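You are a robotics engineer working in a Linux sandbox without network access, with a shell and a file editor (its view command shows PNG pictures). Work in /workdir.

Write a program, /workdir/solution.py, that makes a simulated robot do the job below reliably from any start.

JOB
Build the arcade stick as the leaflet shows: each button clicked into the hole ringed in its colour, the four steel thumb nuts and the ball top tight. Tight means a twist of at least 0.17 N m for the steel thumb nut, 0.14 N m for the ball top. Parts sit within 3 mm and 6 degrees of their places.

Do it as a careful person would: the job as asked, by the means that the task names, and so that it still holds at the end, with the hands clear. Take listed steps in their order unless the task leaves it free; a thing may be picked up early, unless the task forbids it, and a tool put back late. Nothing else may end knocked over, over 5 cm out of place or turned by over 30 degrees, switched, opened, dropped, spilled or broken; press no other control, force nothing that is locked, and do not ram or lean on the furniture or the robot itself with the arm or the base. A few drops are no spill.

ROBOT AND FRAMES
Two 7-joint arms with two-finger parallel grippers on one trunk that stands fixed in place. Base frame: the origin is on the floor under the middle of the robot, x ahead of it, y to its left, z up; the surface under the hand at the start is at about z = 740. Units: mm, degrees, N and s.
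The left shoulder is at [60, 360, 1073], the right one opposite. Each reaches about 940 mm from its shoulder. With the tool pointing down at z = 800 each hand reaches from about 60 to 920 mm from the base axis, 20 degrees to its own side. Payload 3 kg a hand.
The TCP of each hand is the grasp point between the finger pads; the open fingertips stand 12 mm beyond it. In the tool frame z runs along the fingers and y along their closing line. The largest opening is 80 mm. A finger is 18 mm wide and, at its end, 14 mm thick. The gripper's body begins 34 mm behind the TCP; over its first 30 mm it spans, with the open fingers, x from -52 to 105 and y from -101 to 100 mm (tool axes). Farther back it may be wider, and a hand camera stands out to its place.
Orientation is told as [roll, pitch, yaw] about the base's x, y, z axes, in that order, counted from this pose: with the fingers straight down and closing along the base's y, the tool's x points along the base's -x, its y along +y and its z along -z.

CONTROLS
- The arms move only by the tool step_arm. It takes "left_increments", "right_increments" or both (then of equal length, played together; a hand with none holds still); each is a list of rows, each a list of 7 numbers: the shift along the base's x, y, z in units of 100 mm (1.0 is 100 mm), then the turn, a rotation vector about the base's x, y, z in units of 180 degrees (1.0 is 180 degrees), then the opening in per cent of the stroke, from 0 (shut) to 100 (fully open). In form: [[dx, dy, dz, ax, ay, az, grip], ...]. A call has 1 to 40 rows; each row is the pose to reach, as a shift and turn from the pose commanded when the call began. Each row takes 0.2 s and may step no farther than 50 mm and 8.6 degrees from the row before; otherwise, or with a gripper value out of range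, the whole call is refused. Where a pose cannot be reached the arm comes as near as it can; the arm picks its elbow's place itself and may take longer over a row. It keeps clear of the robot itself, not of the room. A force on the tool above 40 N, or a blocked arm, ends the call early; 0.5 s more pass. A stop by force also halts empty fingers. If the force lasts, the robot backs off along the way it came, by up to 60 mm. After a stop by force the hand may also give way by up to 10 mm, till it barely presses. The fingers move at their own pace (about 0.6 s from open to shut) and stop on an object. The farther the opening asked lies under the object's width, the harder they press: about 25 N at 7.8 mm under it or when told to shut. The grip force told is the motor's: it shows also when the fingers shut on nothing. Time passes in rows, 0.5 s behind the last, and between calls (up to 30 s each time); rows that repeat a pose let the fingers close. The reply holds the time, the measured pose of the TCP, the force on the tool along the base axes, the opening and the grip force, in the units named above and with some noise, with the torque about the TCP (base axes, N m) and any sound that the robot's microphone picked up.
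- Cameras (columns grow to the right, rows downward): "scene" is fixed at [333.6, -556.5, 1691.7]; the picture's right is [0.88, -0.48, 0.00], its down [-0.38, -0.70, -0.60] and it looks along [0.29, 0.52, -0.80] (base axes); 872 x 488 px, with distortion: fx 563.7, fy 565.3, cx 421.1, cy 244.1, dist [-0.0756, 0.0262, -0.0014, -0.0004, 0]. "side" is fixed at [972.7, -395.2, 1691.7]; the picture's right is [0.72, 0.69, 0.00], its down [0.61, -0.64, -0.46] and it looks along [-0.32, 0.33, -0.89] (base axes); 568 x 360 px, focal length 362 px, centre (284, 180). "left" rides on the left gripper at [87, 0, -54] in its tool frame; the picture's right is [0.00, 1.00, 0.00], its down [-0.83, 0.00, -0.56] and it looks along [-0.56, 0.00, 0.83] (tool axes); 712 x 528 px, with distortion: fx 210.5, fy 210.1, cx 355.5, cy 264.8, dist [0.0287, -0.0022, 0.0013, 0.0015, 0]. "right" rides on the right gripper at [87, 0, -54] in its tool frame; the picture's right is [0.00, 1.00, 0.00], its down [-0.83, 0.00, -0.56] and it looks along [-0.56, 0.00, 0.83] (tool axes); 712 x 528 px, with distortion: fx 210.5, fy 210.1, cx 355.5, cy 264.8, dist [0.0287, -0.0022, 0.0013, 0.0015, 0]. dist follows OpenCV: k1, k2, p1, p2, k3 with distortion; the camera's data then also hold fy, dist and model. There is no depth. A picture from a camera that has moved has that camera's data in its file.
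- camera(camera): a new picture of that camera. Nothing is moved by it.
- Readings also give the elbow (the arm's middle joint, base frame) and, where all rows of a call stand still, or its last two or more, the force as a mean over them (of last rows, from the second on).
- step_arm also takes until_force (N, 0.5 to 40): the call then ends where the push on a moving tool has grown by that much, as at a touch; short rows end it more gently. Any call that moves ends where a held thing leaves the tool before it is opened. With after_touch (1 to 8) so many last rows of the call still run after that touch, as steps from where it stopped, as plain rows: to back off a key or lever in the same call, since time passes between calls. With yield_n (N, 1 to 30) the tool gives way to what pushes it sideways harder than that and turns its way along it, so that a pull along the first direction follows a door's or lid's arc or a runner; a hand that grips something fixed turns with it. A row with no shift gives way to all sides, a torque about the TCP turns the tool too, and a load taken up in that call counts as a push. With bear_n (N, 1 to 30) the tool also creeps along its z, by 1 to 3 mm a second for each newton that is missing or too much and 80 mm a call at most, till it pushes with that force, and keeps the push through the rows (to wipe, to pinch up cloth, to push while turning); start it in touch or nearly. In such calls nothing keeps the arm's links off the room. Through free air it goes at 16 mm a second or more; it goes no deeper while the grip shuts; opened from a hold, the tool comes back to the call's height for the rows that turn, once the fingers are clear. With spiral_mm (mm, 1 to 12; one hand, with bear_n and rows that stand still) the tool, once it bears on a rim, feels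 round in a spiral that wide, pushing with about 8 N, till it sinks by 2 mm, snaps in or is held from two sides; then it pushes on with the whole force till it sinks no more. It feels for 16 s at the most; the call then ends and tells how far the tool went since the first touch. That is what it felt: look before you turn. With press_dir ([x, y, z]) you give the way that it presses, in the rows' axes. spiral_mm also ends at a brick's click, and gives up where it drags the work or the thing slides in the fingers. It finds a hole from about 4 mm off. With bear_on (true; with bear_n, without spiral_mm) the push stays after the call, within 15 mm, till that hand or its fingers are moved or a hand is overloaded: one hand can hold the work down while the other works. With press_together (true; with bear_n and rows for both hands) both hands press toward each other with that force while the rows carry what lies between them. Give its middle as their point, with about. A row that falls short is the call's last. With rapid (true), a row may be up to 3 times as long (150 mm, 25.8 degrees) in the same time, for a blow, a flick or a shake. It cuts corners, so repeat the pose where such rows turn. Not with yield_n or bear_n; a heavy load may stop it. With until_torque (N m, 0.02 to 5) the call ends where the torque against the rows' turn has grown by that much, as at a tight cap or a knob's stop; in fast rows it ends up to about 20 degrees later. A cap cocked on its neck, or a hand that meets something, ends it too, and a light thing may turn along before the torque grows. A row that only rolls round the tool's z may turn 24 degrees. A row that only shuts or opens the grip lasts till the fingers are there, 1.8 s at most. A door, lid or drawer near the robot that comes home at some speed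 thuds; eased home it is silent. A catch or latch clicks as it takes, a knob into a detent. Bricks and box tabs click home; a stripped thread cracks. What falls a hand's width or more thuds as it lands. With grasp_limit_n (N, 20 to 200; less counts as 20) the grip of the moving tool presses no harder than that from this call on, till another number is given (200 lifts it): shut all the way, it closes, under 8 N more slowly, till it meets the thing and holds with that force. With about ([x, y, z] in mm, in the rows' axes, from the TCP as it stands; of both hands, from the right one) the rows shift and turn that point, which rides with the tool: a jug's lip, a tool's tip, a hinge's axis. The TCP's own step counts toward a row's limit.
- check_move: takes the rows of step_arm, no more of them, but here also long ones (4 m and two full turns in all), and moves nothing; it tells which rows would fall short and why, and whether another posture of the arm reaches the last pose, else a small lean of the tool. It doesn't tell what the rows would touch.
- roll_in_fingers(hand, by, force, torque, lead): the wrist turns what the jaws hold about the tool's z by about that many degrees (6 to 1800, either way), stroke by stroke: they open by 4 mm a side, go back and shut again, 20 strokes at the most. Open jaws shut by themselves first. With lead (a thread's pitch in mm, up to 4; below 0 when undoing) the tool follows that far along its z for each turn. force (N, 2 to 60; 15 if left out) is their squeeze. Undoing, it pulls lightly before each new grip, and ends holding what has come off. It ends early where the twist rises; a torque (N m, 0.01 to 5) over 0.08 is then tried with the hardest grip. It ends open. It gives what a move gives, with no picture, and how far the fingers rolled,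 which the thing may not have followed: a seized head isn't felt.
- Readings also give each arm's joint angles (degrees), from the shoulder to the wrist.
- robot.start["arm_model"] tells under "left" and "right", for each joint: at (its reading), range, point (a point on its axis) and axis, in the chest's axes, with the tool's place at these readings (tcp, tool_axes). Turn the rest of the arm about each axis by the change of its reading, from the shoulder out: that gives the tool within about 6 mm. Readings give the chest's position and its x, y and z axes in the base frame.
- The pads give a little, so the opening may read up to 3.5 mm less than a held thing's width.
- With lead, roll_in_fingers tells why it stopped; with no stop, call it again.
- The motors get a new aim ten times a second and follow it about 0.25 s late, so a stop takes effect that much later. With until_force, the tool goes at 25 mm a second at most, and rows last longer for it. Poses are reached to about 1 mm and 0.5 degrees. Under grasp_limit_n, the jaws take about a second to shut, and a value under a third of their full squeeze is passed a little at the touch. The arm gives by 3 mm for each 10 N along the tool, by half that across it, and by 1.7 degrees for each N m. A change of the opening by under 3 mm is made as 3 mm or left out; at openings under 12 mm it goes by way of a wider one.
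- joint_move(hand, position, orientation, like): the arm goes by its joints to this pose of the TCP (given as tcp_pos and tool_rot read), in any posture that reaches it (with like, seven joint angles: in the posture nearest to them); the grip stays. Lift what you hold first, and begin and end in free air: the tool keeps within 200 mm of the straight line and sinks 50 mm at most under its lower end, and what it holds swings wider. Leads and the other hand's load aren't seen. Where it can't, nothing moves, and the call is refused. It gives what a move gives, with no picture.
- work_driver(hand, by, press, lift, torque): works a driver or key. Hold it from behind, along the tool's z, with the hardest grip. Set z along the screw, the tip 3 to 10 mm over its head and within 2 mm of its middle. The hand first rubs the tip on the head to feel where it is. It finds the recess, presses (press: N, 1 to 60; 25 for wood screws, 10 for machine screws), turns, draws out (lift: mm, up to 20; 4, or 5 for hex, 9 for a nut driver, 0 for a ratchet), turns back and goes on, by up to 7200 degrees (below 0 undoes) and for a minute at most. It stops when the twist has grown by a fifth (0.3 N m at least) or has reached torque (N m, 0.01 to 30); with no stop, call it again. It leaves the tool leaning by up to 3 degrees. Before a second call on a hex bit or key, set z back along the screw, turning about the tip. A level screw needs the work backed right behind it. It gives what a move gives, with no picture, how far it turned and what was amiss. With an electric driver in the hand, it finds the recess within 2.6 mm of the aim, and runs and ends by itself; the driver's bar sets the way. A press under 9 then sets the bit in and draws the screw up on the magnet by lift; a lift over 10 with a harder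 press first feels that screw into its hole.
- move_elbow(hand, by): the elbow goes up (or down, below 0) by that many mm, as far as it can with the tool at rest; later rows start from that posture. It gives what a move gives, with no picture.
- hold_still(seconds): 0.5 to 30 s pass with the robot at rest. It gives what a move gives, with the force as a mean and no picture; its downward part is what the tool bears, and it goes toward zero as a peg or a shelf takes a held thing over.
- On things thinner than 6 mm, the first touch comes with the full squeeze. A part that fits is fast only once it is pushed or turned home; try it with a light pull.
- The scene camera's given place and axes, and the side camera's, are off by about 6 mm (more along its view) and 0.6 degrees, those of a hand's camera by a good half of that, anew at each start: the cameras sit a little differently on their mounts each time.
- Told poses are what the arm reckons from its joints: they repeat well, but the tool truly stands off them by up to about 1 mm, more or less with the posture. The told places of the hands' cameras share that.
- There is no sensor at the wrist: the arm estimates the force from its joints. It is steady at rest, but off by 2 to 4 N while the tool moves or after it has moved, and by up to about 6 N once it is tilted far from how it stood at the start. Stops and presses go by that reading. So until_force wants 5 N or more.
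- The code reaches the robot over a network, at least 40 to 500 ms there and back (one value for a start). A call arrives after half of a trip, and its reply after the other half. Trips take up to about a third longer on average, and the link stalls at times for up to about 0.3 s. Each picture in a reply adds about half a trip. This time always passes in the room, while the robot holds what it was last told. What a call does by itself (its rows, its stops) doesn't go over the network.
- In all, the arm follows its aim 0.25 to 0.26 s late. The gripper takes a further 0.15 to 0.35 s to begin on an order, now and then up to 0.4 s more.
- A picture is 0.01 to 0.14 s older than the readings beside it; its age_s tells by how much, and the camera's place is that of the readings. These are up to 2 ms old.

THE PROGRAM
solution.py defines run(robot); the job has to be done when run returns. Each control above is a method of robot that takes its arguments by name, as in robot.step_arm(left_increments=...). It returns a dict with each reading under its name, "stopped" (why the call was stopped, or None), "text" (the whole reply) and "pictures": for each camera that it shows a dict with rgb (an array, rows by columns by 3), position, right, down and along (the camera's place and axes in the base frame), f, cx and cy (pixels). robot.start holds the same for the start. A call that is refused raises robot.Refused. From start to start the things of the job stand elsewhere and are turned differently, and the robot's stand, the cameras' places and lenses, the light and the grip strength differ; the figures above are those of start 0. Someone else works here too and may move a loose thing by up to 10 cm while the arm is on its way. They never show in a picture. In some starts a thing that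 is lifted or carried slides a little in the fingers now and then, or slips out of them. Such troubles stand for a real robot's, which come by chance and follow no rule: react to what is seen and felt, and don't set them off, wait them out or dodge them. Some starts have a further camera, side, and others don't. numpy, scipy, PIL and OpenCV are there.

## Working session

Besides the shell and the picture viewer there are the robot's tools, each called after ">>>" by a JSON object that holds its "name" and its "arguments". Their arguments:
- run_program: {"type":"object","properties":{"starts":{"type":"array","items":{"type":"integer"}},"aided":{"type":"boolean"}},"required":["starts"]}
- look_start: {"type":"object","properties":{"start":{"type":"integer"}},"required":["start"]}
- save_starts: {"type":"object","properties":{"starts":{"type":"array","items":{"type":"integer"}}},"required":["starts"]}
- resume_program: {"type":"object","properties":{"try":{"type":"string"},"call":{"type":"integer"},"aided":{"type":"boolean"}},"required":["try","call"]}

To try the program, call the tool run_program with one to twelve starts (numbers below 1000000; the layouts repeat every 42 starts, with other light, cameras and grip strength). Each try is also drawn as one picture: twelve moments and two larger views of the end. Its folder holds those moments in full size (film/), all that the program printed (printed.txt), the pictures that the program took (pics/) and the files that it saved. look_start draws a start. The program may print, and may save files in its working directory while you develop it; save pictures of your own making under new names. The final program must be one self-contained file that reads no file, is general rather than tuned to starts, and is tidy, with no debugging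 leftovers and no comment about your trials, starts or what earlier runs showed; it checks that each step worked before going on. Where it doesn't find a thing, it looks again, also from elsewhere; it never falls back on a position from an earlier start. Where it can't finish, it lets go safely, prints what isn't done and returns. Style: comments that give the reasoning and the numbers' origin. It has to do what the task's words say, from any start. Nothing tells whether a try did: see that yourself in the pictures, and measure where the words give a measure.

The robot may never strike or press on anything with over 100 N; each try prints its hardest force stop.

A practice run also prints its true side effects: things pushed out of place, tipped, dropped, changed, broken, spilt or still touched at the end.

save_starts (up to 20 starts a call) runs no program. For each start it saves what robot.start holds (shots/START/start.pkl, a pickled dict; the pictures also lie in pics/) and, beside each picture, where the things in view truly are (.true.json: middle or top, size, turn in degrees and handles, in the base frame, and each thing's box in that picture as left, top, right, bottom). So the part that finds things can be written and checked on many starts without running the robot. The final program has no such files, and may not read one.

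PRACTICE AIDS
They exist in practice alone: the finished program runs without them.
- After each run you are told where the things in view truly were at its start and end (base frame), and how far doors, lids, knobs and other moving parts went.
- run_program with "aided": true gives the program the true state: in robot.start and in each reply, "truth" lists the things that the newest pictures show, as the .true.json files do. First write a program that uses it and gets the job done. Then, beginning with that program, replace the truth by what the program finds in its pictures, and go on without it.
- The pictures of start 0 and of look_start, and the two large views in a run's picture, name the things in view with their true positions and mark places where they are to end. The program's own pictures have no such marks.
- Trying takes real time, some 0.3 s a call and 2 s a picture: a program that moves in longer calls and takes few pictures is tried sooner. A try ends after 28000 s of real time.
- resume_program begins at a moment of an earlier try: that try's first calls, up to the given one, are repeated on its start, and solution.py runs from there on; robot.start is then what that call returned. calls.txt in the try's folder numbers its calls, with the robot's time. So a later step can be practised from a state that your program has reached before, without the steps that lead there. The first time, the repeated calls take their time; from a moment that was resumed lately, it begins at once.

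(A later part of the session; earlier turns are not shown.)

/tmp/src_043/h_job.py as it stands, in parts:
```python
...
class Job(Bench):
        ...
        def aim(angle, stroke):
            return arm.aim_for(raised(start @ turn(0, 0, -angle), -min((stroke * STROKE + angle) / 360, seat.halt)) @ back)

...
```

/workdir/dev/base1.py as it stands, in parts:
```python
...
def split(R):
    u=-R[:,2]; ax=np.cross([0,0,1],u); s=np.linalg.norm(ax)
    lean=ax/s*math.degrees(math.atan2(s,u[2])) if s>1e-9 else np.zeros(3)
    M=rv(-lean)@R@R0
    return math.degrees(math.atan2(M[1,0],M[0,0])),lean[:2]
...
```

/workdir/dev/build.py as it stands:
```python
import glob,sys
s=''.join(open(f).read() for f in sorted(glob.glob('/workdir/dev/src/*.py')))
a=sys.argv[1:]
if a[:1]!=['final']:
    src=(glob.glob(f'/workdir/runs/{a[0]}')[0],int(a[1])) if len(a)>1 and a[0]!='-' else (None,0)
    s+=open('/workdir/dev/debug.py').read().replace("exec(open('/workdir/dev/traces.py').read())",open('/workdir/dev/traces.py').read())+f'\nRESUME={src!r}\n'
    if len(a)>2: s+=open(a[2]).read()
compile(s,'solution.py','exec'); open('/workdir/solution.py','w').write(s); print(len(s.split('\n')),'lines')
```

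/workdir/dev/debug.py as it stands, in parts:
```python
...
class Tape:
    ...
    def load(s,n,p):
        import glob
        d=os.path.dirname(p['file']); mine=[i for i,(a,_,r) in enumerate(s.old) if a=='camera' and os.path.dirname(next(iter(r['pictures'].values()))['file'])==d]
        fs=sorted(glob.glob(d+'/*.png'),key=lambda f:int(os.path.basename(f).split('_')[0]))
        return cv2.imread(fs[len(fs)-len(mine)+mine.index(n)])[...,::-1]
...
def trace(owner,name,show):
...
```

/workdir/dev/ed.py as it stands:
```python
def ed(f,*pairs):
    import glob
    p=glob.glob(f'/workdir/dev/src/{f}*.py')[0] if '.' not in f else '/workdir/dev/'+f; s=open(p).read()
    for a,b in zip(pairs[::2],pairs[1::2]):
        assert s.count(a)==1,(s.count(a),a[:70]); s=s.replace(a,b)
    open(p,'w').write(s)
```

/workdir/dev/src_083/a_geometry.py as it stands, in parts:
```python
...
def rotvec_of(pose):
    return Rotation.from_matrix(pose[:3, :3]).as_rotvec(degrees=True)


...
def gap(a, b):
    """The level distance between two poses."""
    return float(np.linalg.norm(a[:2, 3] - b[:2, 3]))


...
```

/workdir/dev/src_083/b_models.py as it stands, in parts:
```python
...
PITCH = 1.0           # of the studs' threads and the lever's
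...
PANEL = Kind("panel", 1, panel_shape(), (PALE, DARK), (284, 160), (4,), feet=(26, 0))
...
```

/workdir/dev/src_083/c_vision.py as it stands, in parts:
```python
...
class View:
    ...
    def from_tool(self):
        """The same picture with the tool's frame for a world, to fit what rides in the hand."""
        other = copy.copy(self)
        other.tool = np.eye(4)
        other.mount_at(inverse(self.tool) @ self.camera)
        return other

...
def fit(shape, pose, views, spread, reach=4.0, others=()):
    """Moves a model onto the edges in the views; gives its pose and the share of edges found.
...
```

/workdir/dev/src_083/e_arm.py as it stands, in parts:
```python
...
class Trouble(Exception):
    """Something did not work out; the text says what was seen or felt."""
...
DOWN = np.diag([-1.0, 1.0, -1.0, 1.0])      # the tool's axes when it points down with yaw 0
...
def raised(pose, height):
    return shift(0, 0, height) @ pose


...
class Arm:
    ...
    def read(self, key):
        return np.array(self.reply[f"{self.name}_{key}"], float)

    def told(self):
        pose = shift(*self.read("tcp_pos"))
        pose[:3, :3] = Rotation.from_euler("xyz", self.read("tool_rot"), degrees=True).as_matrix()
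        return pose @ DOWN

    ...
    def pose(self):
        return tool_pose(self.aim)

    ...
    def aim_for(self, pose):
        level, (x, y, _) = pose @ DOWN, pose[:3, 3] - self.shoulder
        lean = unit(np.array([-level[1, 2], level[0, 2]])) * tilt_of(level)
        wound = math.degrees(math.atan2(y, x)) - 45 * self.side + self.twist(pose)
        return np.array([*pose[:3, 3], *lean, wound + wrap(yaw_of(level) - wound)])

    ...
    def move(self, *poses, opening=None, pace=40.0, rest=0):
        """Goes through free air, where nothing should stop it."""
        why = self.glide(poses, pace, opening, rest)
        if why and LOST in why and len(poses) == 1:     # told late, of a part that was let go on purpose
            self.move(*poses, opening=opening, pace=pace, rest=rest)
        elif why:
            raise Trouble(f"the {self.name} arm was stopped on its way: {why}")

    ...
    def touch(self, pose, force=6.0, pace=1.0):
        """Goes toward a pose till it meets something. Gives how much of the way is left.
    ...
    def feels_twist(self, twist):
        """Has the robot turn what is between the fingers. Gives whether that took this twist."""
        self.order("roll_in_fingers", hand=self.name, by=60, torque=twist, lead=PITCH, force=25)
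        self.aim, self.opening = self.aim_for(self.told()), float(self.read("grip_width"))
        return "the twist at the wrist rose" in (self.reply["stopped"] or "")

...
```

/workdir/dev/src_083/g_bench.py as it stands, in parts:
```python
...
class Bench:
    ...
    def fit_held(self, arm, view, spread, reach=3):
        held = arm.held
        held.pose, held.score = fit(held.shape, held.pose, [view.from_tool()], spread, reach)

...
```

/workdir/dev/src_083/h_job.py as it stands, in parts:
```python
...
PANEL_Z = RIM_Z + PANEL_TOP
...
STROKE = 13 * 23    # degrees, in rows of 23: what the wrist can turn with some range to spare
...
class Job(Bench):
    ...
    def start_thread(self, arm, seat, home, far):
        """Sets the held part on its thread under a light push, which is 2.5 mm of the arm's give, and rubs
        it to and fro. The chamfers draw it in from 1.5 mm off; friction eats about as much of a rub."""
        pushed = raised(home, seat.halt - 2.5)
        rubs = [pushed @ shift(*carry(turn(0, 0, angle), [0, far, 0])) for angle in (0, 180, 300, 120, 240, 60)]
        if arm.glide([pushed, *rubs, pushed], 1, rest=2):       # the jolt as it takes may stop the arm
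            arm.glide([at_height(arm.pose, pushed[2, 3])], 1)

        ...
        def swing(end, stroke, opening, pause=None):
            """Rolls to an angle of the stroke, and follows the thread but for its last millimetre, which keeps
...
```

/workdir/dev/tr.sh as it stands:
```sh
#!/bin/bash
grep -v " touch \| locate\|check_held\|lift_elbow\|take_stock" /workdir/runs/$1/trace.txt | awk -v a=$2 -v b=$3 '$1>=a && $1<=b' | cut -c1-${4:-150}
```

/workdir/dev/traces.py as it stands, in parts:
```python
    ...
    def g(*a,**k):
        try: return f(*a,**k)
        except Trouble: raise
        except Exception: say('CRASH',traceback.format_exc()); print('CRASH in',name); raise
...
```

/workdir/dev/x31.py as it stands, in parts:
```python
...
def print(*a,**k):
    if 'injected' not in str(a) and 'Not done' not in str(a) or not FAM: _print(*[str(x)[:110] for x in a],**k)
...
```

```bash
cd /workdir/dev; python3 - <<'E'
import pickle
L=pickle.load(open('../runs/083_start126/log.pkl','rb'))
for i in range(262,304):
    n,k,r=L[i]
    if r.get('right_tcp_pos'):
        print(i,n[:4],len(k.get('right_increments',[])),r['right_tcp_pos'],r['right_tool_rot'],'M',r['right_moment'],'w',r['right_grip_width'],'ff',r['right_finger_force'],(r.get('stopped') or '')[:200])
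        if n.startswith('roll'): print('    ',r['text'][:700])
E
```

```text
262 step 2 [577.3, -60.2, 814.3] [-0.1, 0.3, -135.0] M [0.11, 0.13, 0.18] w 21.5 ff 37.0 
263 step 2 [577.3, -60.2, 814.4] [-0.1, 0.3, -135.0] M [0.1, 0.13, 0.18] w 21.5 ff 37.0 
264 step 24 [577.1, -60.7, 810.4] [-0.2, 0.4, -135.0] M [0.2, 0.22, 0.27] w 21.1 ff 37.1 
265 step 14 [577.8, -60.8, 809.2] [0.1, 0.3, -74.0] M [0.11, 0.2, 0.07] w 21.1 ff 37.0 
266 step 16 [576.9, -59.4, 810.0] [0.1, 0.5, -134.1] M [-0.05, 0.13, 0.04] w 31.1 ff 0.2 
267 step 4 [577.0, -60.4, 809.6] [0.1, 0.5, -134.7] M [-0.01, 0.18, 0.1] w 21.1 ff 37.0 
268 step 14 [577.3, -60.1, 808.6] [0.2, 0.4, -74.0] M [-0.01, 0.03, 0.17] w 21.1 ff 36.7 
269 step 16 [577.6, -60.6, 808.8] [-0.4, 0.6, -134.2] M [0.12, 0.16, -0.06] w 31.1 ff 0.2 
270 step 4 [577.2, -60.2, 808.8] [-0.4, 0.5, -134.7] M [0.15, 0.05, -0.03] w 21.1 ff 37.2 
271 step 14 [577.5, -60.1, 808.0] [0.2, 0.4, -73.8] M [0.02, 0.0, 0.09] w 21.1 ff 36.6 
272 step 16 [577.4, -60.1, 808.6] [-0.1, 0.3, -134.4] M [0.03, 0.08, -0.07] w 31.1 ff 0.1 
273 step 4 [577.2, -60.6, 808.3] [-0.1, 0.3, -134.8] M [-0.01, 0.12, 0.01] w 21.1 ff 37.3 
274 step 14 [577.6, -60.4, 807.3] [0.2, 0.3, -73.8] M [0.03, -0.01, 0.09] w 21.1 ff 37.0 
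275 step 16 [577.4, -60.1, 807.8] [0.1, 0.4, -134.5] M [-0.01, 0.22, -0.08] w 31.1 ff 0.0 
276 step 4 [577.2, -60.4, 807.5] [0.0, 0.3, -135.0] M [-0.06, 0.22, -0.07] w 21.1 ff 36.8 
277 step 14 [577.5, -60.1, 806.8] [0.0, 0.4, -74.1] M [0.03, 0.12, -0.03] w 21.1 ff 37.1 
278 step 16 [577.0, -61.0, 806.7] [-0.2, 0.6, -134.5] M [-0.09, 0.12, 0.06] w 31.1 ff 0.1 
279 step 4 [576.9, -60.7, 806.8] [-0.1, 0.6, -134.8] M [-0.09, 0.14, 0.05] w 21.1 ff 36.8 
280 step 14 [577.3, -60.5, 805.7] [0.0, 0.3, -74.0] M [-0.15, 0.24, 0.03] w 21.1 ff 36.8 
281 step 16 [576.8, -60.5, 806.1] [-0.2, 0.5, -134.3] M [0.1, 0.03, 0.0] w 31.1 ff 0.0 
282 step 4 [577.0, -60.7, 806.2] [-0.3, 0.4, -134.9] M [0.1, 0.01, 0.05] w 21.5 ff 37.0 
283 step 14 [577.5, -60.3, 805.3] [0.0, 0.4, -73.8] M [0.2, 0.21, 0.0] w 21.5 ff 37.0 
284 step 16 [577.3, -60.1, 806.4] [-0.2, 0.5, -134.2] M [0.11, 0.04, -0.08] w 31.4 ff 0.0 
285 step 4 [577.4, -60.2, 805.9] [-0.1, 0.5, -134.7] M [0.17, 0.11, -0.07] w 21.5 ff 37.1 
286 step 14 [577.1, -61.2, 806.1] [0.0, 0.5, -73.7] M [0.06, 0.08, 0.28] w 21.1 ff 36.4 
287 step 16 [577.3, -60.7, 805.6] [-0.2, 0.4, -134.3] M [-0.05, 0.35, -0.17] w 31.1 ff 0.0 
288 step 4 [576.8, -60.4, 805.8] [-0.3, 0.4, -134.6] M [-0.07, 0.29, 0.11] w 21.1 ff 36.9 
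289 roll 0 [576.9, -60.1, 805.6] [-1.2, 0.2, 165.0] M [0.08, 0.07, 0.07] w 34.4 ff 0.2 
     time_s: 741.1
left_tcp_pos: [330.0, 560.3, 1079.8]
left_tool_rot: [0.2, -0.1, 0.0]
left_contact_force: [0.2, -0.5, 1.2]
left_mean force: [0.45, -0.08, 1.55]
left_moment: [0.03, -0.09, 0.0]
left_grip_width: 79.5
left_finger_force: 0.0
left_joint angles: [8.8, -50.9, -38.9, 151.8, -30.6, 74.2, -9.1]
left_elbow: [-134.9, 443.1, 1322.0]
right_tcp_pos: [576.9, -60.1, 805.6]
right_tool_rot: [-1.2, 0.2, 165.0]
right_contact_force: [0.1, -0.4, 0.3]
right_mean force: [-1.12, 0.12, 0.78]
right_moment: [0.08, 0.07, 0.07]
right_grip_width: 34.4
right_finger_force: 0.2
right_joint angles: [14.4, 33.2, 15.2, 116.6, -14.6, 31.0, -125.4]
right_elbow: [287.1, -279.9, 1294.2]
chest position: [-0.1, -0.0, 1073
290 step 6 [577.8, -60.8, 805.7] [-0.2, 0.7, -134.6] M [0.05, 0.24, 0.02] w 31.4 ff 0.0 
291 step 4 [577.0, -60.6, 805.3] [-0.1, 0.2, -134.9] M [0.0, 0.11, 0.1] w 21.1 ff 36.3 
292 step 14 [577.6, -62.3, 805.5] [-0.1, 0.7, -73.9] M [-0.02, 0.1, 0.16] w 21.1 ff 37.5 
293 step 16 [577.9, -61.0, 805.7] [-0.2, 0.6, -134.8] M [-0.01, 0.15, -0.03] w 31.1 ff 0.0 
294 step 4 [577.2, -60.9, 805.3] [-0.2, 0.5, -134.9] M [0.04, 0.24, 0.23] w 21.1 ff 37.4 
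295 roll 0 [577.2, -61.2, 804.8] [-0.2, -0.4, 164.9] M [-0.08, 0.15, 0.06] w 33.3 ff 0.0 
     time_s: 763.3
left_tcp_pos: [330.1, 560.2, 1079.8]
left_tool_rot: [0.2, -0.1, 0.0]
left_contact_force: [0.3, 1.3, -0.4]
left_mean force: [0.38, 1.18, 0.15]
left_moment: [-0.26, -0.04, 0.05]
left_grip_width: 79.5
left_finger_force: 0.0
left_joint angles: [8.8, -50.9, -38.9, 151.8, -30.6, 74.2, -9.1]
left_elbow: [-135.1, 442.0, 1322.1]
right_tcp_pos: [577.2, -61.2, 804.8]
right_tool_rot: [-0.2, -0.4, 164.9]
right_contact_force: [-0.2, 1.1, -0.1]
right_mean force: [-0.49, 1.17, 0.07]
right_moment: [-0.08, 0.15, 0.06]
right_grip_width: 33.3
right_finger_force: 0.0
right_joint angles: [6.9, 35.0, 22.7, 115.4, -22.5, 34.0, -120.1]
right_elbow: [297.9, -299.0, 1288.1]
chest position: [-0.1, -0.0, 1
296 step 6 [577.5, -60.6, 806.0] [0.0, 0.6, -134.6] M [0.03, 0.11, -0.01] w 30.3 ff 0.0 
297 step 4 [577.4, -60.6, 805.8] [-0.1, 0.6, -135.0] M [-0.09, -0.04, 0.11] w 21.1 ff 36.7 
298 step 14 [577.4, -62.1, 805.7] [-0.1, 0.4, -74.0] M [0.09, 0.26, 0.22] w 21.1 ff 36.5 
299 step 16 [577.2, -60.7, 805.7] [0.0, 0.2, -134.4] M [0.07, 0.16, -0.05] w 31.1 ff 0.1 
300 step 4 [577.0, -60.3, 805.8] [-0.1, 0.2, -134.9] M [0.0, 0.23, -0.14] w 21.1 ff 36.7 
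301 roll 0 [577.7, -60.6, 805.7] [-0.1, 0.4, 164.7] M [0.03, 0.11, -0.09] w 33.3 ff 0.0 
     time_s: 784.7
left_tcp_pos: [330.1, 560.1, 1079.8]
left_tool_rot: [0.2, -0.1, 0.0]
left_contact_force: [-0.3, -0.8, 0.8]
left_mean force: [-0.37, -0.24, 0.89]
left_moment: [0.04, -0.06, 0.07]
left_grip_width: 79.5
left_finger_force: 0.1
left_joint angles: [8.8, -50.9, -38.9, 151.8, -30.6, 74.2, -9.1]
left_elbow: [-134.0, 442.1, 1322.0]
right_tcp_pos: [577.7, -60.6, 805.7]
right_tool_rot: [-0.1, 0.4, 164.7]
right_contact_force: [-0.3, 1.1, -0.6]
right_mean force: [-0.2, 1.16, -0.42]
right_moment: [0.03, 0.11, -0.09]
right_grip_width: 33.3
right_finger_force: 0.0
right_joint angles: [3.3, 35.9, 26.4, 115.2, -27.8, 34.6, -116.2]
right_elbow: [303.0, -309.1, 1285.0]
chest position: [-0.1, -0.0, 
302 step 6 [577.0, -60.4, 805.4] [0.0, 0.4, -134.5] M [-0.1, 0.2, 0.08] w 33.3 ff 0.1 
303 step 4 [576.8, -60.4, 805.2] [0.0, 0.4, -135.0] M [-0.13, 0.15, 0.26] w 21.1 ff 36.8 
```

```bash
cd /workdir/dev; python3 - <<'E'
import pickle,glob
for d in sorted(glob.glob('../runs/083_start*')):
    L=pickle.load(open(d+'/log.pkl','rb'))
    for i,(n,k,r) in enumerate(L):
        if n.startswith('roll'):
            t=r['text']; 
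            tail=t[t.find('chest axes'):].split('\n',1)[1] if 'chest axes' in t else t[-300:]
            print(d[-3:],i,k['hand'],r[k['hand']+'_tcp_pos'],r[k['hand']+'_tool_rot'][2],repr(tail[:330]))
E
```

```text
121 192 right [526.8, 161.1, 803.7] -139.8 'fingers rolled: 21.0\nstrokes: 2\nstopped: the twist at the wrist rose to the torque asked for'
121 253 right [660.5, 161.8, 803.5] -140.3 'fingers rolled: 2.0\nstrokes: 2\nstopped: the twist at the wrist rose to the torque asked for'
121 317 right [527.6, -62.1, 803.3] 167.4 'fingers rolled: 60.0\nstrokes: 1'
121 338 right [525.6, -61.2, 803.0] -136.0 'fingers rolled: 2.0\nstrokes: 2\nstopped: the twist at the wrist rose to the torque asked for'
121 424 right [658.0, -64.6, 804.2] -146.2 'fingers rolled: 9.0\nstrokes: 2\nstopped: the twist at the wrist rose to the torque asked for'
121 763 right [589.8, 124.3, 839.1] -128.0 'fingers rolled: 1.0\nstrokes: 2\nstopped: the twist at the wrist rose to the torque asked for'
122 168 right [528.0, 212.0, 805.5] -126.2 'fingers rolled: 11.0\nstrokes: 2\nstopped: the twist at the wrist rose to the torque asked for'
122 240 left [661.2, 212.3, 803.8] 81.3 'fingers rolled: 2.0\nstrokes: 2\nstopped: the twist at the wrist rose to the torque asked for'
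122 306 right [526.4, -13.3, 804.6] -133.0 'fingers rolled: 2.0\nstrokes: 2\nstopped: the twist at the wrist rose to the torque asked for'
122 369 right [659.3, -14.4, 804.3] -162.9 'fingers rolled: 23.0\nstrokes: 2\nstopped: the twist at the wrist rose to the torque asked for'
122 726 right [589.0, 174.1, 839.8] -128.2 'fingers rolled: 3.0\nstrokes: 2\nstopped: the twist at the wrist rose to the torque asked for'
123 245 right [627.4, 61.1, 804.7] -130.6 'fingers rolled: 1.0\nstrokes: 2\nstopped: the twist at the wrist rose to the torque asked for'
123 310 left [760.9, 63.3, 804.6] 76.7 'fingers rolled: 2.0\nstrokes: 2\nstopped: the twist at the wrist rose to the torque asked for'
123 359 right [625.7, -161.9, 804.6] -146.4 'fingers rolled: 2.0\nstrokes: 2\nstopped: the twist at the wrist rose to the torque asked for'
123 407 right [756.8, -163.1, 805.3] -152.5 'fingers rolled: 2.0\nstrokes: 2\nstopped: the twist at the wrist rose to the torque asked for'
123 1051 right [688.1, 25.7, 839.5] -136.2 'fingers rolled: 1.0\nstrokes: 2\nstopped: the twist at the wrist rose to the torque asked for'
124 233 left [526.4, 61.1, 804.5] 60.2 'fingers rolled: 2.0\nstrokes: 2\nstopped: the twist at the wrist rose to the torque asked for'
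125 217 right [527.2, 112.5, 803.4] -120.7 'fingers rolled: 2.0\nstrokes: 2\nstopped: the twist at the wrist rose to the torque asked for'
125 286 right [661.5, 112.5, 803.4] -131.3 'fingers rolled: 2.0\nstrokes: 2\nstopped: the twist at the wrist rose to the torque asked for'
125 353 right [527.2, -111.8, 803.9] 163.9 'fingers rolled: 60.0\nstrokes: 3'
125 374 right [527.2, -112.4, 803.3] 161.3 'fingers rolled: 60.0\nstrokes: 3'
125 395 right [527.5, -111.6, 804.1] -142.5 'fingers rolled: 2.0\nstrokes: 2\nstopped: the twist at the wrist rose to the torque asked for'
125 463 right [660.5, -113.7, 803.8] -152.7 'fingers rolled: 2.0\nstrokes: 2\nstopped: the twist at the wrist rose to the torque asked for'
125 809 right [590.6, 73.6, 838.3] -133.4 'fingers rolled: 2.0\nstrokes: 2\nstopped: the twist at the wrist rose to the torque asked for'
126 186 left [578.6, 162.5, 804.6] 79.7 'fingers rolled: 2.0\nstrokes: 2\nstopped: the twist at the wrist rose to the torque asked for'
126 238 left [714.0, 161.1, 806.0] 79.4 'fingers rolled: 2.0\nstrokes: 2\nstopped: the twist at the wrist rose to the torque asked for'
126 289 right [576.9, -60.1, 805.6] 165.0 'fingers rolled: 60.0\nstrokes: 1'
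126 295 right [577.2, -61.2, 804.8] 164.9 'fingers rolled: 60.0\nstrokes: 1'
126 301 right [577.7, -60.6, 805.7] 164.7 'fingers rolled: 60.0\nstrokes: 1'
126 355 right [710.8, -62.8, 804.8] -169.2 'fingers rolled: 22.0\nstrokes: 2\nstopped: the twist at the wrist rose to the torque asked for'
126 716 right [643.5, 127.9, 841.7] -130.8 'fingers rolled: 2.0\nstrokes: 2\nstopped: the twist at the wrist rose to the torque asked for'
127 207 left [528.1, 213.3, 804.1] 78.6 'fingers rolled: 2.0\nstrokes: 2\nstopped: the twist at the wrist rose to the torque asked for'
127 256 left [662.6, 213.7, 804.2] 70.4 'fingers rolled: 21.0\nstrokes: 2\nstopped: the twist at the wrist rose to the torque asked for'
127 306 right [528.3, -11.5, 804.9] -138.2 'stops so far: 1, the hardest at 40 N\nfingers rolled: 2.0\nstrokes: 2\nstopped: the twist at the wrist rose to the torque asked for'
127 358 right [664.1, -13.1, 805.6] 166.8 'stops so far: 1, the hardest at 40 N\nfingers rolled: 60.0\nstrokes: 3'
127 364 right [664.3, -13.4, 805.5] 165.6 'stops so far: 1, the hardest at 40 N\nfingers rolled: 60.0\nstrokes: 1'
127 370 right [663.7, -11.7, 805.6] -136.7 'stops so far: 1, the hardest at 40 N\nfingers rolled: 2.0\nstrokes: 2\nstopped: the twist at the wrist rose to the torque asked for'
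127 736 right [592.5, 172.6, 840.7] -127.2 'stops so far: 1, the hardest at 40 N\nfingers rolled: 2.0\nstrokes: 2\nstopped: the twist at the wrist rose to the torque asked for'
128 168 left [527.1, 212.9, 803.9] 71.1 'fingers rolled: 2.0\nstrokes: 2\nstopped: the twist at the wrist rose to the torque asked for'
128 215 left [661.3, 214.8, 804.4] 74.3 'fingers rolled: 2.0\nstrokes: 2\nstopped: the twist at the wrist rose to the torque asked for'
128 266 right [526.0, -12.3, 804.2] 173.3 'fingers rolled: 60.0\nstrokes: 3'
128 272 right [526.1, -12.3, 804.2] -152.3 'fingers rolled: 23.0\nstrokes: 2\nstopped: the twist at the wrist rose to the torque asked for'
128 320 right [660.6, -12.1, 803.7] -137.3 'fingers rolled: 2.0\nstrokes: 2\nstopped: the twist at the wrist rose to the torque asked for'
128 681 right [588.4, 174.4, 840.2] -125.0 'fingers rolled: 1.0\nstrokes: 2\nstopped: the twist at the wrist rose to the torque asked for'
```

```bash
cd /workdir/runs/083_start126; ls; cat printed.txt | tail -5
```

```text
calls.txt
film
film.png
log.pkl
pics
printed.txt
solution.py
trace.txt
Not sure: a thumb nut is screwed down, but its twist could not be felt.
The arcade stick is built.
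calls 724 real 1006 cpu 62
```

```bash
cd /workdir/dev; grep -n "def span" -A4 src/a_geometry.py; grep -n "def grid" -A4 src/a_geometry.py; grep -n "score" src/*.py | grep -v "^src/[cd]" ; grep -n "held.score\|\.score" debug.py traces.py | head; PYTHONPATH=. python3 - <<'E'
from ed import ed
ed('h', '''# Where to try next when a part lands on an edge: the middle, then two rings round it.
FEELING = [(0.0, 0.0)] + [(radius * math.cos(angle), radius * math.sin(angle)) for radius, count in ((0.8, 6), (1.6, 10))
                          for angle in np.arange(count) * 2 * math.pi / count]
''', '''# Where to try next when a part lands on an edge, in the tool's frame. The fingers centre it along y;
# along x, which is the camera's line of sight, it is known less well.
FEELING = sorted(((0.9 * i, 0.8 * k) for i in range(3, -4, -1) for k in range(-2, 3)),
                 key=lambda spot: math.hypot(spot[0], 1.6 * spot[1]))[:23]
''',
'''    twist: float = 0.0      # what it is screwed down with
''','''    push: float = 6.0       # what it is lowered with; more lets a chamfer draw it in from farther off
    twist: float = 0.0      # what it is screwed down with
''',
'''arm.touch(raised(tool, end), pace=1 if height - end < 16 else 2)''','''arm.touch(raised(tool, end), seat.push, 1 if height - end < 16 else 2)''',
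'''(*hole, PANEL_Z - 22.6), 22, 2))''','''(*hole, PANEL_Z - 22.6), 22, 2, push=9))''',
'''        for far in (1, 3.8, 5.5):
            self.start_thread(arm, seat, home, far)
            start, first = arm.told() @ arm.held.pose, arm.aim_for(arm.told())
            swing(STROKE, 1, 0)
            if first[2] - arm.told()[2, 3] > 0.15:      # only its thread draws it down; else it would fall when let go
                break
            swing(0, 0, 0)
        else:
            raise Trouble(f"the {seat.kind.name} does not take its thread")
''','''        for far in RUBS:
            self.start_thread(arm, seat, home, far)
            start, first = arm.told() @ arm.held.pose, arm.aim_for(arm.told())
            swing(STROKE, 1, 0)
            # Only its thread draws it down. But the told height may be off by as much with the
            # wrist's angle, so after the widest rub it is left to the next grip to tell.
            if first[2] - arm.told()[2, 3] > 0.15 or far == RUBS[-1]:
                break
            swing(0, 0, 0)
''',
'''STROKE = 13 * 23    # degrees, in rows of 23: what the wrist can turn with some range to spare
''','''STROKE = 13 * 23    # degrees, in rows of 23: what the wrist can turn with some range to spare
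RUBS = (1, 3.8, 5.5)    # how far a nut is rubbed on its stud, try by try; the widest covers any error of sight
''',
'''arm.feels_twist(seat.twist)''','''arm.feels_twist(seat.twist, min(seat.squeeze, 45))''',
'''        held.pose, held.score = pose, score
''','''        held.pose = pose
''')
ed('e','''    def feels_twist(self, twist):''','''    def feels_twist(self, twist, squeeze):''','''lead=PITCH, force=25)''','''lead=PITCH, force=squeeze)''',
'''        """Goes to a pose and makes up for the last tenths of a millimetre, which friction leaves."""
        self.move(pose, pace=10, rest=1)
        if gap(self.told(), pose) > 0.25:
            self.aim[:2] = self.told()[:2, 3]
            self.move(pose, rest=1)
''','''        """Goes to a pose and makes up for the last tenths of a millimetre, which friction leaves,
        and for the arm's give at an earlier stop, by which the robot's aim differs from this one."""
        self.move(pose, pace=10, rest=1)
        error = (self.told() - pose)[:3, 3]
        if np.linalg.norm(error) > 0.25:
            self.aim[:3] += error * [1, 1, abs(error[2]) > 1]
            self.move(pose, rest=1)
''')
E
grep -n "def gap" -A4 src/a_geometry.py; grep -n "fit_held" -B1 -A4 src/g_bench.py; cat traces.py | head -70
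```

```text
102:def span(low, high, step):
103-    return np.linspace(low, high, int(math.ceil((high - low) / step)) + 1)
104-
105-
106-def grid(*axes):
106:def grid(*axes):
107-    return np.stack(np.meshgrid(*axes, indexing="ij"), -1).reshape(-1, len(axes))
108-
109-
110-def slab(start, way, low, high):
src/b_models.py:113:    score: float = 1.0      # how well its edges and its colour were seen
src/b_models.py:118:        """The score for a second look. Colour counts for less in it, since shiny faces mirror what is round them."""
src/b_models.py:119:        return math.sqrt(self.score * self.edges)
src/g_bench.py:376:        held.pose, held.score = fit(held.shape, held.pose, [view.from_tool()], spread, reach)
src/h_job.py:104:        pose, score = max(tries, key=lambda pair: pair[1] - 0.03 * np.linalg.norm((pair[0] - held.pose)[:3, 3]))
src/h_job.py:105:        if score < (0.35 if flat else 0.2):     # a small glossy part mirrors what is round it
src/h_job.py:107:        held.pose, held.score = pose, score
traces.py:2:trace(Bench,'take_stock',lambda r,s,*a:'; '.join(f'{p.kind.name[:6]} {p.pose[0,3]:.0f},{p.pose[1,3]:.0f} {p.score:.2f}' for p in s.loose)+' MISSING '+str([k.name for k in KINDS if k.count>sum(p.kind is k for p in s.loose+s.built+s.fixtures)]))
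traces.py:4:trace(Bench,'follow',lambda r,s,p,v,reach:pp(p.pose)+f' {LAST[0].score:.2f} e{LAST[0].edges:.2f} {r}')
traces.py:9:trace(Bench,'fit_held',lambda r,s,a,*x,**k:f'{a.held.pose[:3,3]} {rotvec_of(a.held.pose@DOWN)} {a.held.score:.2f} w{a.read("grip_width")} f{a.read("finger_force")}')
traces.py:10:trace(Job,'check_held',lambda r,s,a,*x,**k:f'{a.held.pose[:3,3]} {rotvec_of(a.held.pose@DOWN)} {a.held.score:.2f} w{a.read("grip_width")}')
traces.py:39:    g,l=len(s.ghosts),len(s.loose); _vf(s,F); d=lambda p:f'{p.middle.round()}t{tilt_of(p.pose):.0f} s{p.score:.2f} L{p.likeness:.2f}'
67:def gap(a, b):
68-    """The level distance between two poses."""
69-    return float(np.linalg.norm(a[:2, 3] - b[:2, 3]))
70-
71-
352-            arm.held.pose[1, 3] = inverse(grasp.hold)[1, 3]     # the fingers have drawn it to their middle
353:            self.fit_held(arm, view, (1, 0.4, 0.1, 0.1, 0.1, 2 if part.kind.size[1] else 0), 6 if part.kind is PANEL else 3)
354-        if gap(self.way_out(part), np.eye(4)) > 0:
355-            arm.move(raised(self.way_out(part) @ arm.pose, 1), pace=3)
356-        return True
357-
--
373-
374:    def fit_held(self, arm, view, spread, reach=3):
375-        held = arm.held
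376-        held.pose, held.score = fit(held.shape, held.pose, [view.from_tool()], spread, reach)
377-
378-    def let_go(self, arm, opening):
trace(Bench,'survey',lambda r,s:'case '+pp(s.built[0].pose)+' mounts '+' '.join(str(a.mount[:3,3])+str(rotvec_of(a.mount@inverse(a.told_mount))) for a in s.arms))
trace(Bench,'take_stock',lambda r,s,*a:'; '.join(f'{p.kind.name[:6]} {p.pose[0,3]:.0f},{p.pose[1,3]:.0f} {p.score:.2f}' for p in s.loose)+' MISSING '+str([k.name for k in KINDS if k.count>sum(p.kind is k for p in s.loose+s.built+s.fixtures)]))
trace(Bench,'best_grasp',lambda g,s,parts,targets=None,ignored=():f'{parts[0].kind.name} mounting={bool(targets)} '+(f'{g.arm.name} cost {g.cost:.1f} w{g.width:.1f} at {pp(g.part.pose@g.hold)} to {pp(g.target@g.hold)}' if g else 'none'))
trace(Bench,'follow',lambda r,s,p,v,reach:pp(p.pose)+f' {LAST[0].score:.2f} e{LAST[0].edges:.2f} {r}')
LAST=[None]
_ex=examine
def examine(*a,**k):
    LAST[0]=_ex(*a,**k); return LAST[0]
trace(Bench,'fit_held',lambda r,s,a,*x,**k:f'{a.held.pose[:3,3]} {rotvec_of(a.held.pose@DOWN)} {a.held.score:.2f} w{a.read("grip_width")} f{a.read("finger_force")}')
trace(Job,'check_held',lambda r,s,a,*x,**k:f'{a.held.pose[:3,3]} {rotvec_of(a.held.pose@DOWN)} {a.held.score:.2f} w{a.read("grip_width")}')
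trace(Job,'locate',lambda r,s,*a,**k:pp(s.built[0].pose))
trace(Job,'locate_shaft',lambda r,s,*a,**k:str(carry(inverse(s.built[0].pose),s.known(LEVER).pose[:3,3])))
trace(Arm,'touch',lambda r,a,*x,**k:f'left {r:.1f} {pp(a.told())} F{a.read("contact_force")} {"stop" if a.reply["stopped"] else ""} '+' '.join(l for l in a.reply['text'].split('\n') if 'heard' in l))
for _n in ('mount','lower','click','screw','put_down','pick'): trace(Job if hasattr(Job,_n) and _n in Job.__dict__ else Bench,_n,lambda r,*a,**k:'ok')
trace(Job,'recover',lambda r,s:'done')
trace(Job,'read_rings',lambda r,s:str([k.name[:3] for k in s.rings.values()]))
trace(Arm,'can_follow',lambda r,a,p:'' if r else 'NO '+TAPE.log[-1][2]['text'][:120])
trace(Arm,'lift_elbow',lambda r,a:str(a.read('joint angles').round()) if TAPE.log[-1][0]=='move_elbow' else '')

trace(Arm,'feels_twist',lambda r,a,t:f'{r} '+str([x for x in a.reply['text'].split('\n') if x.startswith(('fingers r','strokes'))]))
trace(Job,'start_thread',lambda r,s,a,seat,home,*far:f'{far} {(a.told()-home)[:3,3]} F{a.read("contact_force")} '+str([x[-22:] for x in a.reply['text'].split('\n') if 'first touch' in x]))

trace(Arm,'unwind',lambda r,a:str(a.read('joint angles').round()))
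trace(Bench,'search',lambda r,a,*x:'done')
_fh=find_hole
def find_hole(b,v):
    r=_fh(b,v); say('hole',None if r is None else (round(tilt_of(r)),r[:3,2]),carry(b.pose,BALL_MIDDLE*UP)); return r
def _loud(name):
    f=getattr(Job,name)
    def g(*a,**k):
        try: return f(*a,**k)
        except Trouble: raise
        except Exception: say('CRASH',traceback.format_exc()); print('CRASH in',name); raise
    setattr(Job,name,g)
for _n in ('mount','recover','stand_ball','survey','read_rings'): _loud(_n)

_vf=Bench.verify
def verify(s,F):
    g,l=len(s.ghosts),len(s.loose); _vf(s,F); d=lambda p:f'{p.middle.round()}t{tilt_of(p.pose):.0f} s{p.score:.2f} L{p.likeness:.2f}'
    say('verify',F[0].kind.name+' first '+d(F[0]) if F else 'nothing','NO',*map(d,s.ghosts[g:]),'YES',*map(d,s.loose[l:]))
Bench.verify=verify
```

```bash
cd /workdir/dev; PYTHONPATH=. python3 - <<'E'
from ed import ed
ed('g','''            self.fit_held(arm, view, (1, 0.4, 0.1, 0.1, 0.1, 2 if part.kind.size[1] else 0), 6 if part.kind is PANEL else 3)
''','''            spread = (1, 0.4, 0.1, 0.1, 0.1, 2 if part.kind.size[1] else 0)
            arm.held.pose, _ = fit(part.shape, arm.held.pose, [view.from_tool()], spread, 6 if part.kind is PANEL else 3)
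''','''    def fit_held(self, arm, view, spread, reach=3):
        held = arm.held
        held.pose, held.score = fit(held.shape, held.pose, [view.from_tool()], spread, reach)

''','')
s=open('traces.py').read()
s=s.replace('''trace(Bench,'fit_held',lambda r,s,a,*x,**k:f'{a.held.pose[:3,3]} {rotvec_of(a.held.pose@DOWN)} {a.held.score:.2f} w{a.read("grip_width")} f{a.read("finger_force")}')''',
'''trace(Bench,'pick',lambda r,s,g:f'{g.arm.held.pose[:3,3]} {rotvec_of(g.arm.held.pose@DOWN)} w{g.arm.read("grip_width")} f{g.arm.read("finger_force")}' if r else 'False')''')
s=s.replace(" {a.held.score:.2f} w"," w").replace("'put_down','pick')","'put_down')").replace("lambda r,a,t:f'{r} '","lambda r,a,*t:f'{r} '")
open('traces.py','w').write(s)
E
grep -n "fit_held" *.py | head; python3 build.py '083_start124' 267
```

```text
t21.py:9:        if ' fit_held [' in l: z0=np.array(re.findall(r'\[([^\]]*)\]',l)[0].split(),float)
t65.py:10:        if w[2]=='fit_held' or (w[2]=='pick' and 'ok' in l): pk=(int(w[0]),int(w[1][:-1])); phase=[]
x40.py:20:Bench.fit_held=exp
x41.py:29:Bench.fit_held=exp
x43.py:26:Bench.fit_held=exp
2280 lines
```

>>> {"name": "resume_program", "arguments": {"try": "083_start124", "call": 267}}

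```text
start 124: the program ran to its end; ended at 591 s after 0 calls; force stops 0; side effects: as nut is still touched; picture: runs/084_start124/film.png
truly, at the start (base frame, mm): lever unit middle [757.0, 64.0, 780.0], turned -76.0 degrees; encoder board middle [745.0, -78.0, 757.0], turned 7.0 degrees; shaft sleeve middle [371.0, -252.0, 757.0], turned 107.0 degrees; dust washer middle [741.0, -150.0, 757.0], turned -89.0 degrees; control panel middle [642.0, 226.0, 768.0], turned 14.0 degrees; steel thumb nut middle [724.0, -261.0, 746.0], turned 6.0 degrees; steel thumb nut middle [729.0, -380.0, 746.0], turned -85.0 degrees; steel thumb nut middle [436.0, -131.0, 746.0], turned -97.0 degrees; steel thumb nut middle [740.0, -315.0, 746.0], turned -150.0 degrees; red arcade button middle [649.0, -294.0, 755.0], turned 178.0 degrees; yellow arcade button middle [419.0, -309.0, 755.0], turned -5.0 degrees; blue arcade button middle [519.0, -401.0, 755.0], turned -29.0 degrees; white arcade button middle [576.0, -316.0, 755.0], turned 50.0 degrees; blue arcade button middle [651.0, -242.0, 755.0], turned -6.0 degrees; white arcade button middle [527.0, -214.0, 755.0], turned -75.0 degrees; red arcade button middle [403.0, -199.0, 755.0], turned -133.0 degrees
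truly, at the end (base frame, mm): lever unit middle [589.0, 27.0, 786.0], turned -89.0 degrees; encoder board middle [590.0, -94.0, 760.0], turned -89.0 degrees; shaft sleeve middle [371.0, -252.0, 757.0], turned 107.0 degrees; dust washer middle [741.0, -150.0, 757.0], turned -89.0 degrees; control panel middle [595.0, -49.0, 788.0], turned -89.0 degrees; steel thumb nut middle [724.0, -261.0, 746.0], turned 6.0 degrees; steel thumb nut middle [660.0, 64.0, 802.0], turned -174.0 degrees; steel thumb nut middle [526.0, 62.0, 796.0], turned -73.0 degrees; steel thumb nut middle [740.0, -315.0, 746.0], turned -150.0 degrees; red arcade button middle [649.0, -294.0, 755.0], turned 178.0 degrees; yellow arcade button middle [419.0, -309.0, 755.0], turned -5.0 degrees; blue arcade button middle [519.0, -401.0, 755.0], turned -29.0 degrees; white arcade button middle [576.0, -316.0, 755.0], turned 50.0 degrees; blue arcade button middle [651.0, -242.0, 755.0], turned -6.0 degrees; white arcade button middle [527.0, -214.0, 755.0], turned -75.0 degrees; red arcade button middle [403.0, -199.0, 755.0], turned -133.0 degrees
board: the fingers read 0.0 mm on the board
calls 148 real 85 cpu 85
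```

```bash
cd /workdir/dev; cat old.py; tail -5 x52.py; cat debug.py
```

```text
import ast,textwrap
def use_old(upto):
    """methods of the resumed run's own solution, up to the resumed call"""
    src=open(RESUME[0]+'/solution.py').read(); src=src[:src.index('def run(robot):')]; G=globals()
    for c in ast.parse(src).body:
        if isinstance(c,ast.ClassDef) and c.name in ('Arm','Bench','Job'):
            for f in c.body:
                if isinstance(f,ast.FunctionDef) and f.name in OLD:
                    L={}; exec(ast.unparse(f),G,L); cls=G[c.name]
                    def both(*a,o=L[f.name],n=getattr(cls,f.name),**k): return (o if len(TAPE.log)<=upto else n)(*a,**k)
                    setattr(cls,f.name,both)
_ins=Job.insist
def ins(s,seat):
    if seat.kind.name.endswith('button'): raise Trouble('end of test')
    _ins(s,seat)
Job.insist=ins


# ================= DEBUG (dev only)
import pickle, sys, time, traceback, os
np.set_printoptions(precision=2,suppress=True,linewidth=220)
def pp(T): return f'({T[0,3]:.1f},{T[1,3]:.1f},{T[2,3]:.1f}) y{yaw_of(T if T[2,2]>0 else T@DOWN):.1f} t{tilt_of(T if T[2,2]>0 else T@DOWN):.1f}'
class Done(BaseException): pass
class Tape:
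    """logs the calls; the first ones may be answered from an earlier run's log"""
    def __init__(s,robot,src=None,upto=0):
        s.r=robot; s.src=src; s.upto=upto; s.Refused=robot.Refused if robot else RuntimeError
        s.old=pickle.load(open(src+'/log.pkl','rb')) if src else None
        s.start=s.fill(0) if src else robot.start
        s.log=[('start',{},s.old[0][2] if src else s.strip(s.start,0))]
    def strip(s,r,n):
        r=dict(r); r['pictures']={k:{**{a:b for a,b in p.items() if a!='rgb'},'file':f'{os.getcwd()}/pics/{n:03d}_{k}.png'} for k,p in r.get('pictures',{}).items()}; return r
    def fill(s,n):
        r=dict(s.old[n][2]); r['pictures']={k:{**p,'rgb':s.load(n,p) if n else None} for k,p in r['pictures'].items()}; return r
    def load(s,n,p):
        import glob
        d=os.path.dirname(p['file']); mine=[i for i,(a,_,r) in enumerate(s.old) if a=='camera' and os.path.dirname(next(iter(r['pictures'].values()))['file'])==d]
        fs=sorted(glob.glob(d+'/*.png'),key=lambda f:int(os.path.basename(f).split('_')[0]))
        return cv2.imread(fs[len(fs)-len(mine)+mine.index(n)])[...,::-1]
    def __getattr__(s,name):
        def g(**k):
            n=len(s.log)
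            if s.src and n<=s.upto:
                if n>=len(s.old): raise Done('end of tape')
                if s.old[n][0]!=name: raise Done(f'tape differs at {n}: {s.old[n][0]} vs {name}')
                s.log.append(s.old[n]); return s.fill(n)
            if s.r is None: raise Done('end')
            if time.process_time()>CAP: print('CPU CAP'); raise Done('cpu cap')
            r=getattr(s.r,name)(**k); s.log.append((name,k,s.strip(r,n)))
            if r.get('stopped') and 'until_force' not in k and 'until_torque' not in k: say('STOP',name,r['stopped'])
            return r
        return g
TAPE=None; TRACE=[]; CAP=800
def say(*a):
    if TAPE is None: return print(*a)
    t=next(r['time_s'] for _,_,r in TAPE.log[::-1] if 'time_s' in r)
    TRACE.append(f'{len(TAPE.log)-1} {t:.0f}s '+' '.join(str(x) for x in a))
    if ECHO: print(TRACE[-1])
ECHO=False
def trace(owner,name,show):
    if not hasattr(owner,name): return
    f=getattr(owner,name)
    def g(*a,**k):
        try: r=f(*a,**k)
        except Trouble as e: say(name,'TROUBLE',e); raise
        try:
            t=show(r,*a,**k)
            if t: say(name,t)
        except Exception as e: say(name,'trace error',repr(e))
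        return r
    setattr(owner,name,g)
exec(open('/workdir/dev/traces.py').read())
_run=run
def run(robot,src=None,upto=0):
    global TAPE
    TAPE=Tape(robot,src or RESUME[0],upto or RESUME[1]); t0=time.time()
    try: _run(TAPE)
    except Done as e: say('DONE',e)
    except Exception: print(traceback.format_exc()[-200:]); say(traceback.format_exc())
    finally:
        if robot:
            pickle.dump(TAPE.log,open('log.pkl','wb')); open('trace.txt','w').write('\n'.join(TRACE)+'\n')
            print('calls',len(TAPE.log),'real',round(time.time()-t0),'cpu',round(time.process_time()))
```

```bash
cd /workdir/dev; PYTHONPATH=. python3 - <<'E'
from ed import ed
ed('e','''        if np.linalg.norm(error) > 0.25:
            self.aim[:3] += error * [1, 1, abs(error[2]) > 1]
''','''        error[2] *= abs(error[2]) > 1
        if np.linalg.norm(error) > 0.25:
            self.aim[:3] += error
''')
E
(cat old.py; echo "OLD=('settle',); use_old(RESUME[1])"; tail -5 x52.py) > x53.py; python3 build.py '083_start124' 267 x53.py
```

```text
2298 lines
```

>>> {"name": "resume_program", "arguments": {"try": "083_start124", "call": 267}}

```text
start 124: the program ran to its end; ended at 1040 s after 148 calls; force stops 1, the hardest at 40 N; side effects: none; picture: runs/085_start124/film.png
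truly, at the start (base frame, mm): lever unit middle [757.0, 64.0, 780.0], turned -76.0 degrees; encoder board middle [745.0, -78.0, 757.0], turned 7.0 degrees; shaft sleeve middle [371.0, -252.0, 757.0], turned 107.0 degrees; dust washer middle [741.0, -150.0, 757.0], turned -89.0 degrees; control panel middle [642.0, 226.0, 768.0], turned 14.0 degrees; steel thumb nut middle [724.0, -261.0, 746.0], turned 6.0 degrees; steel thumb nut middle [729.0, -380.0, 746.0], turned -85.0 degrees; steel thumb nut middle [436.0, -131.0, 746.0], turned -97.0 degrees; steel thumb nut middle [740.0, -315.0, 746.0], turned -150.0 degrees; red arcade button middle [649.0, -294.0, 755.0], turned 178.0 degrees; yellow arcade button middle [419.0, -309.0, 755.0], turned -5.0 degrees; blue arcade button middle [519.0, -401.0, 755.0], turned -29.0 degrees; white arcade button middle [576.0, -316.0, 755.0], turned 50.0 degrees; blue arcade button middle [651.0, -242.0, 755.0], turned -6.0 degrees; white arcade button middle [527.0, -214.0, 755.0], turned -75.0 degrees; red arcade button middle [403.0, -199.0, 755.0], turned -133.0 degrees
truly, at the end (base frame, mm): lever unit middle [588.0, 27.0, 786.0], turned -89.0 degrees; encoder board middle [588.0, -94.0, 760.0], turned -90.0 degrees; shaft sleeve middle [371.0, -252.0, 757.0], turned 107.0 degrees; dust washer middle [741.0, -150.0, 757.0], turned -89.0 degrees; control panel middle [594.0, -49.0, 788.0], turned -90.0 degrees; steel thumb nut middle [527.0, -161.0, 796.0], turned 33.0 degrees; steel thumb nut middle [659.0, 64.0, 796.0], turned 95.0 degrees; steel thumb nut middle [525.0, 63.0, 796.0], turned -73.0 degrees; steel thumb nut middle [661.0, -160.0, 796.0], turned -151.0 degrees; red arcade button middle [649.0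, -294.0, 755.0], turned 178.0 degrees; yellow arcade button middle [419.0, -309.0, 755.0], turned -5.0 degrees; blue arcade button middle [519.0, -401.0, 755.0], turned -29.0 degrees; white arcade button middle [576.0, -316.0, 755.0], turned 50.0 degrees; blue arcade button middle [651.0, -242.0, 755.0], turned -6.0 degrees; white arcade button middle [527.0, -214.0, 755.0], turned -75.0 degrees; red arcade button middle [403.0, -199.0, 755.0], turned -133.0 degrees
board: the fingers read 0.0 mm on the board
Stopped: end of test.
Not done, still to be set in: 2 x red button, 2 x yellow button, 2 x blue button, 2 x white button, 2 x black button, 1 x ball top, 1 x sleeve, 1 x washer.
calls 416 real 425 cpu 91
```

```bash
cd /workdir/dev; ./tr.sh 085_start124 267 420 160 | grep -i "start_thread\|twist\|stop\|trouble"; python3 build.py
```

```text
291 705s STOP roll_in_fingers the twist at the wrist rose to the torque asked for
291 705s feels_twist True ['fingers rolled: 0.0', 'strokes: 2']
316 748s start_thread (1,) [-0.28 -0.18  5.39] F[-0.5  0.4  5.1] []
320 766s start_thread (3.8,) [-0.28  0.12  5.49] F[-3.5 -0.9  5.2] []
324 788s start_thread (5.5,) [-0.68  0.12  5.49] F[-3.7 -0.2  5.6] []
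349 875s STOP roll_in_fingers the twist at the wrist rose to the torque asked for
349 875s feels_twist True ['fingers rolled: 0.0', 'strokes: 2']
378 922s start_thread (1,) [1.5  0.73 7.65] F[ 1.  -0.7  8.6] []
379 924s STOP step_arm stopped in row 9 (right hand): the force on the tool passed its limit at 40 N (the readings are from after the stop); the commanded pose 
403 1002s feels_twist False ['fingers rolled: 60.0', 'strokes: 1']
409 1026s STOP roll_in_fingers the twist at the wrist rose to the torque asked for
409 1026s feels_twist True ['fingers rolled: 0.0', 'strokes: 2']
2281 lines
```

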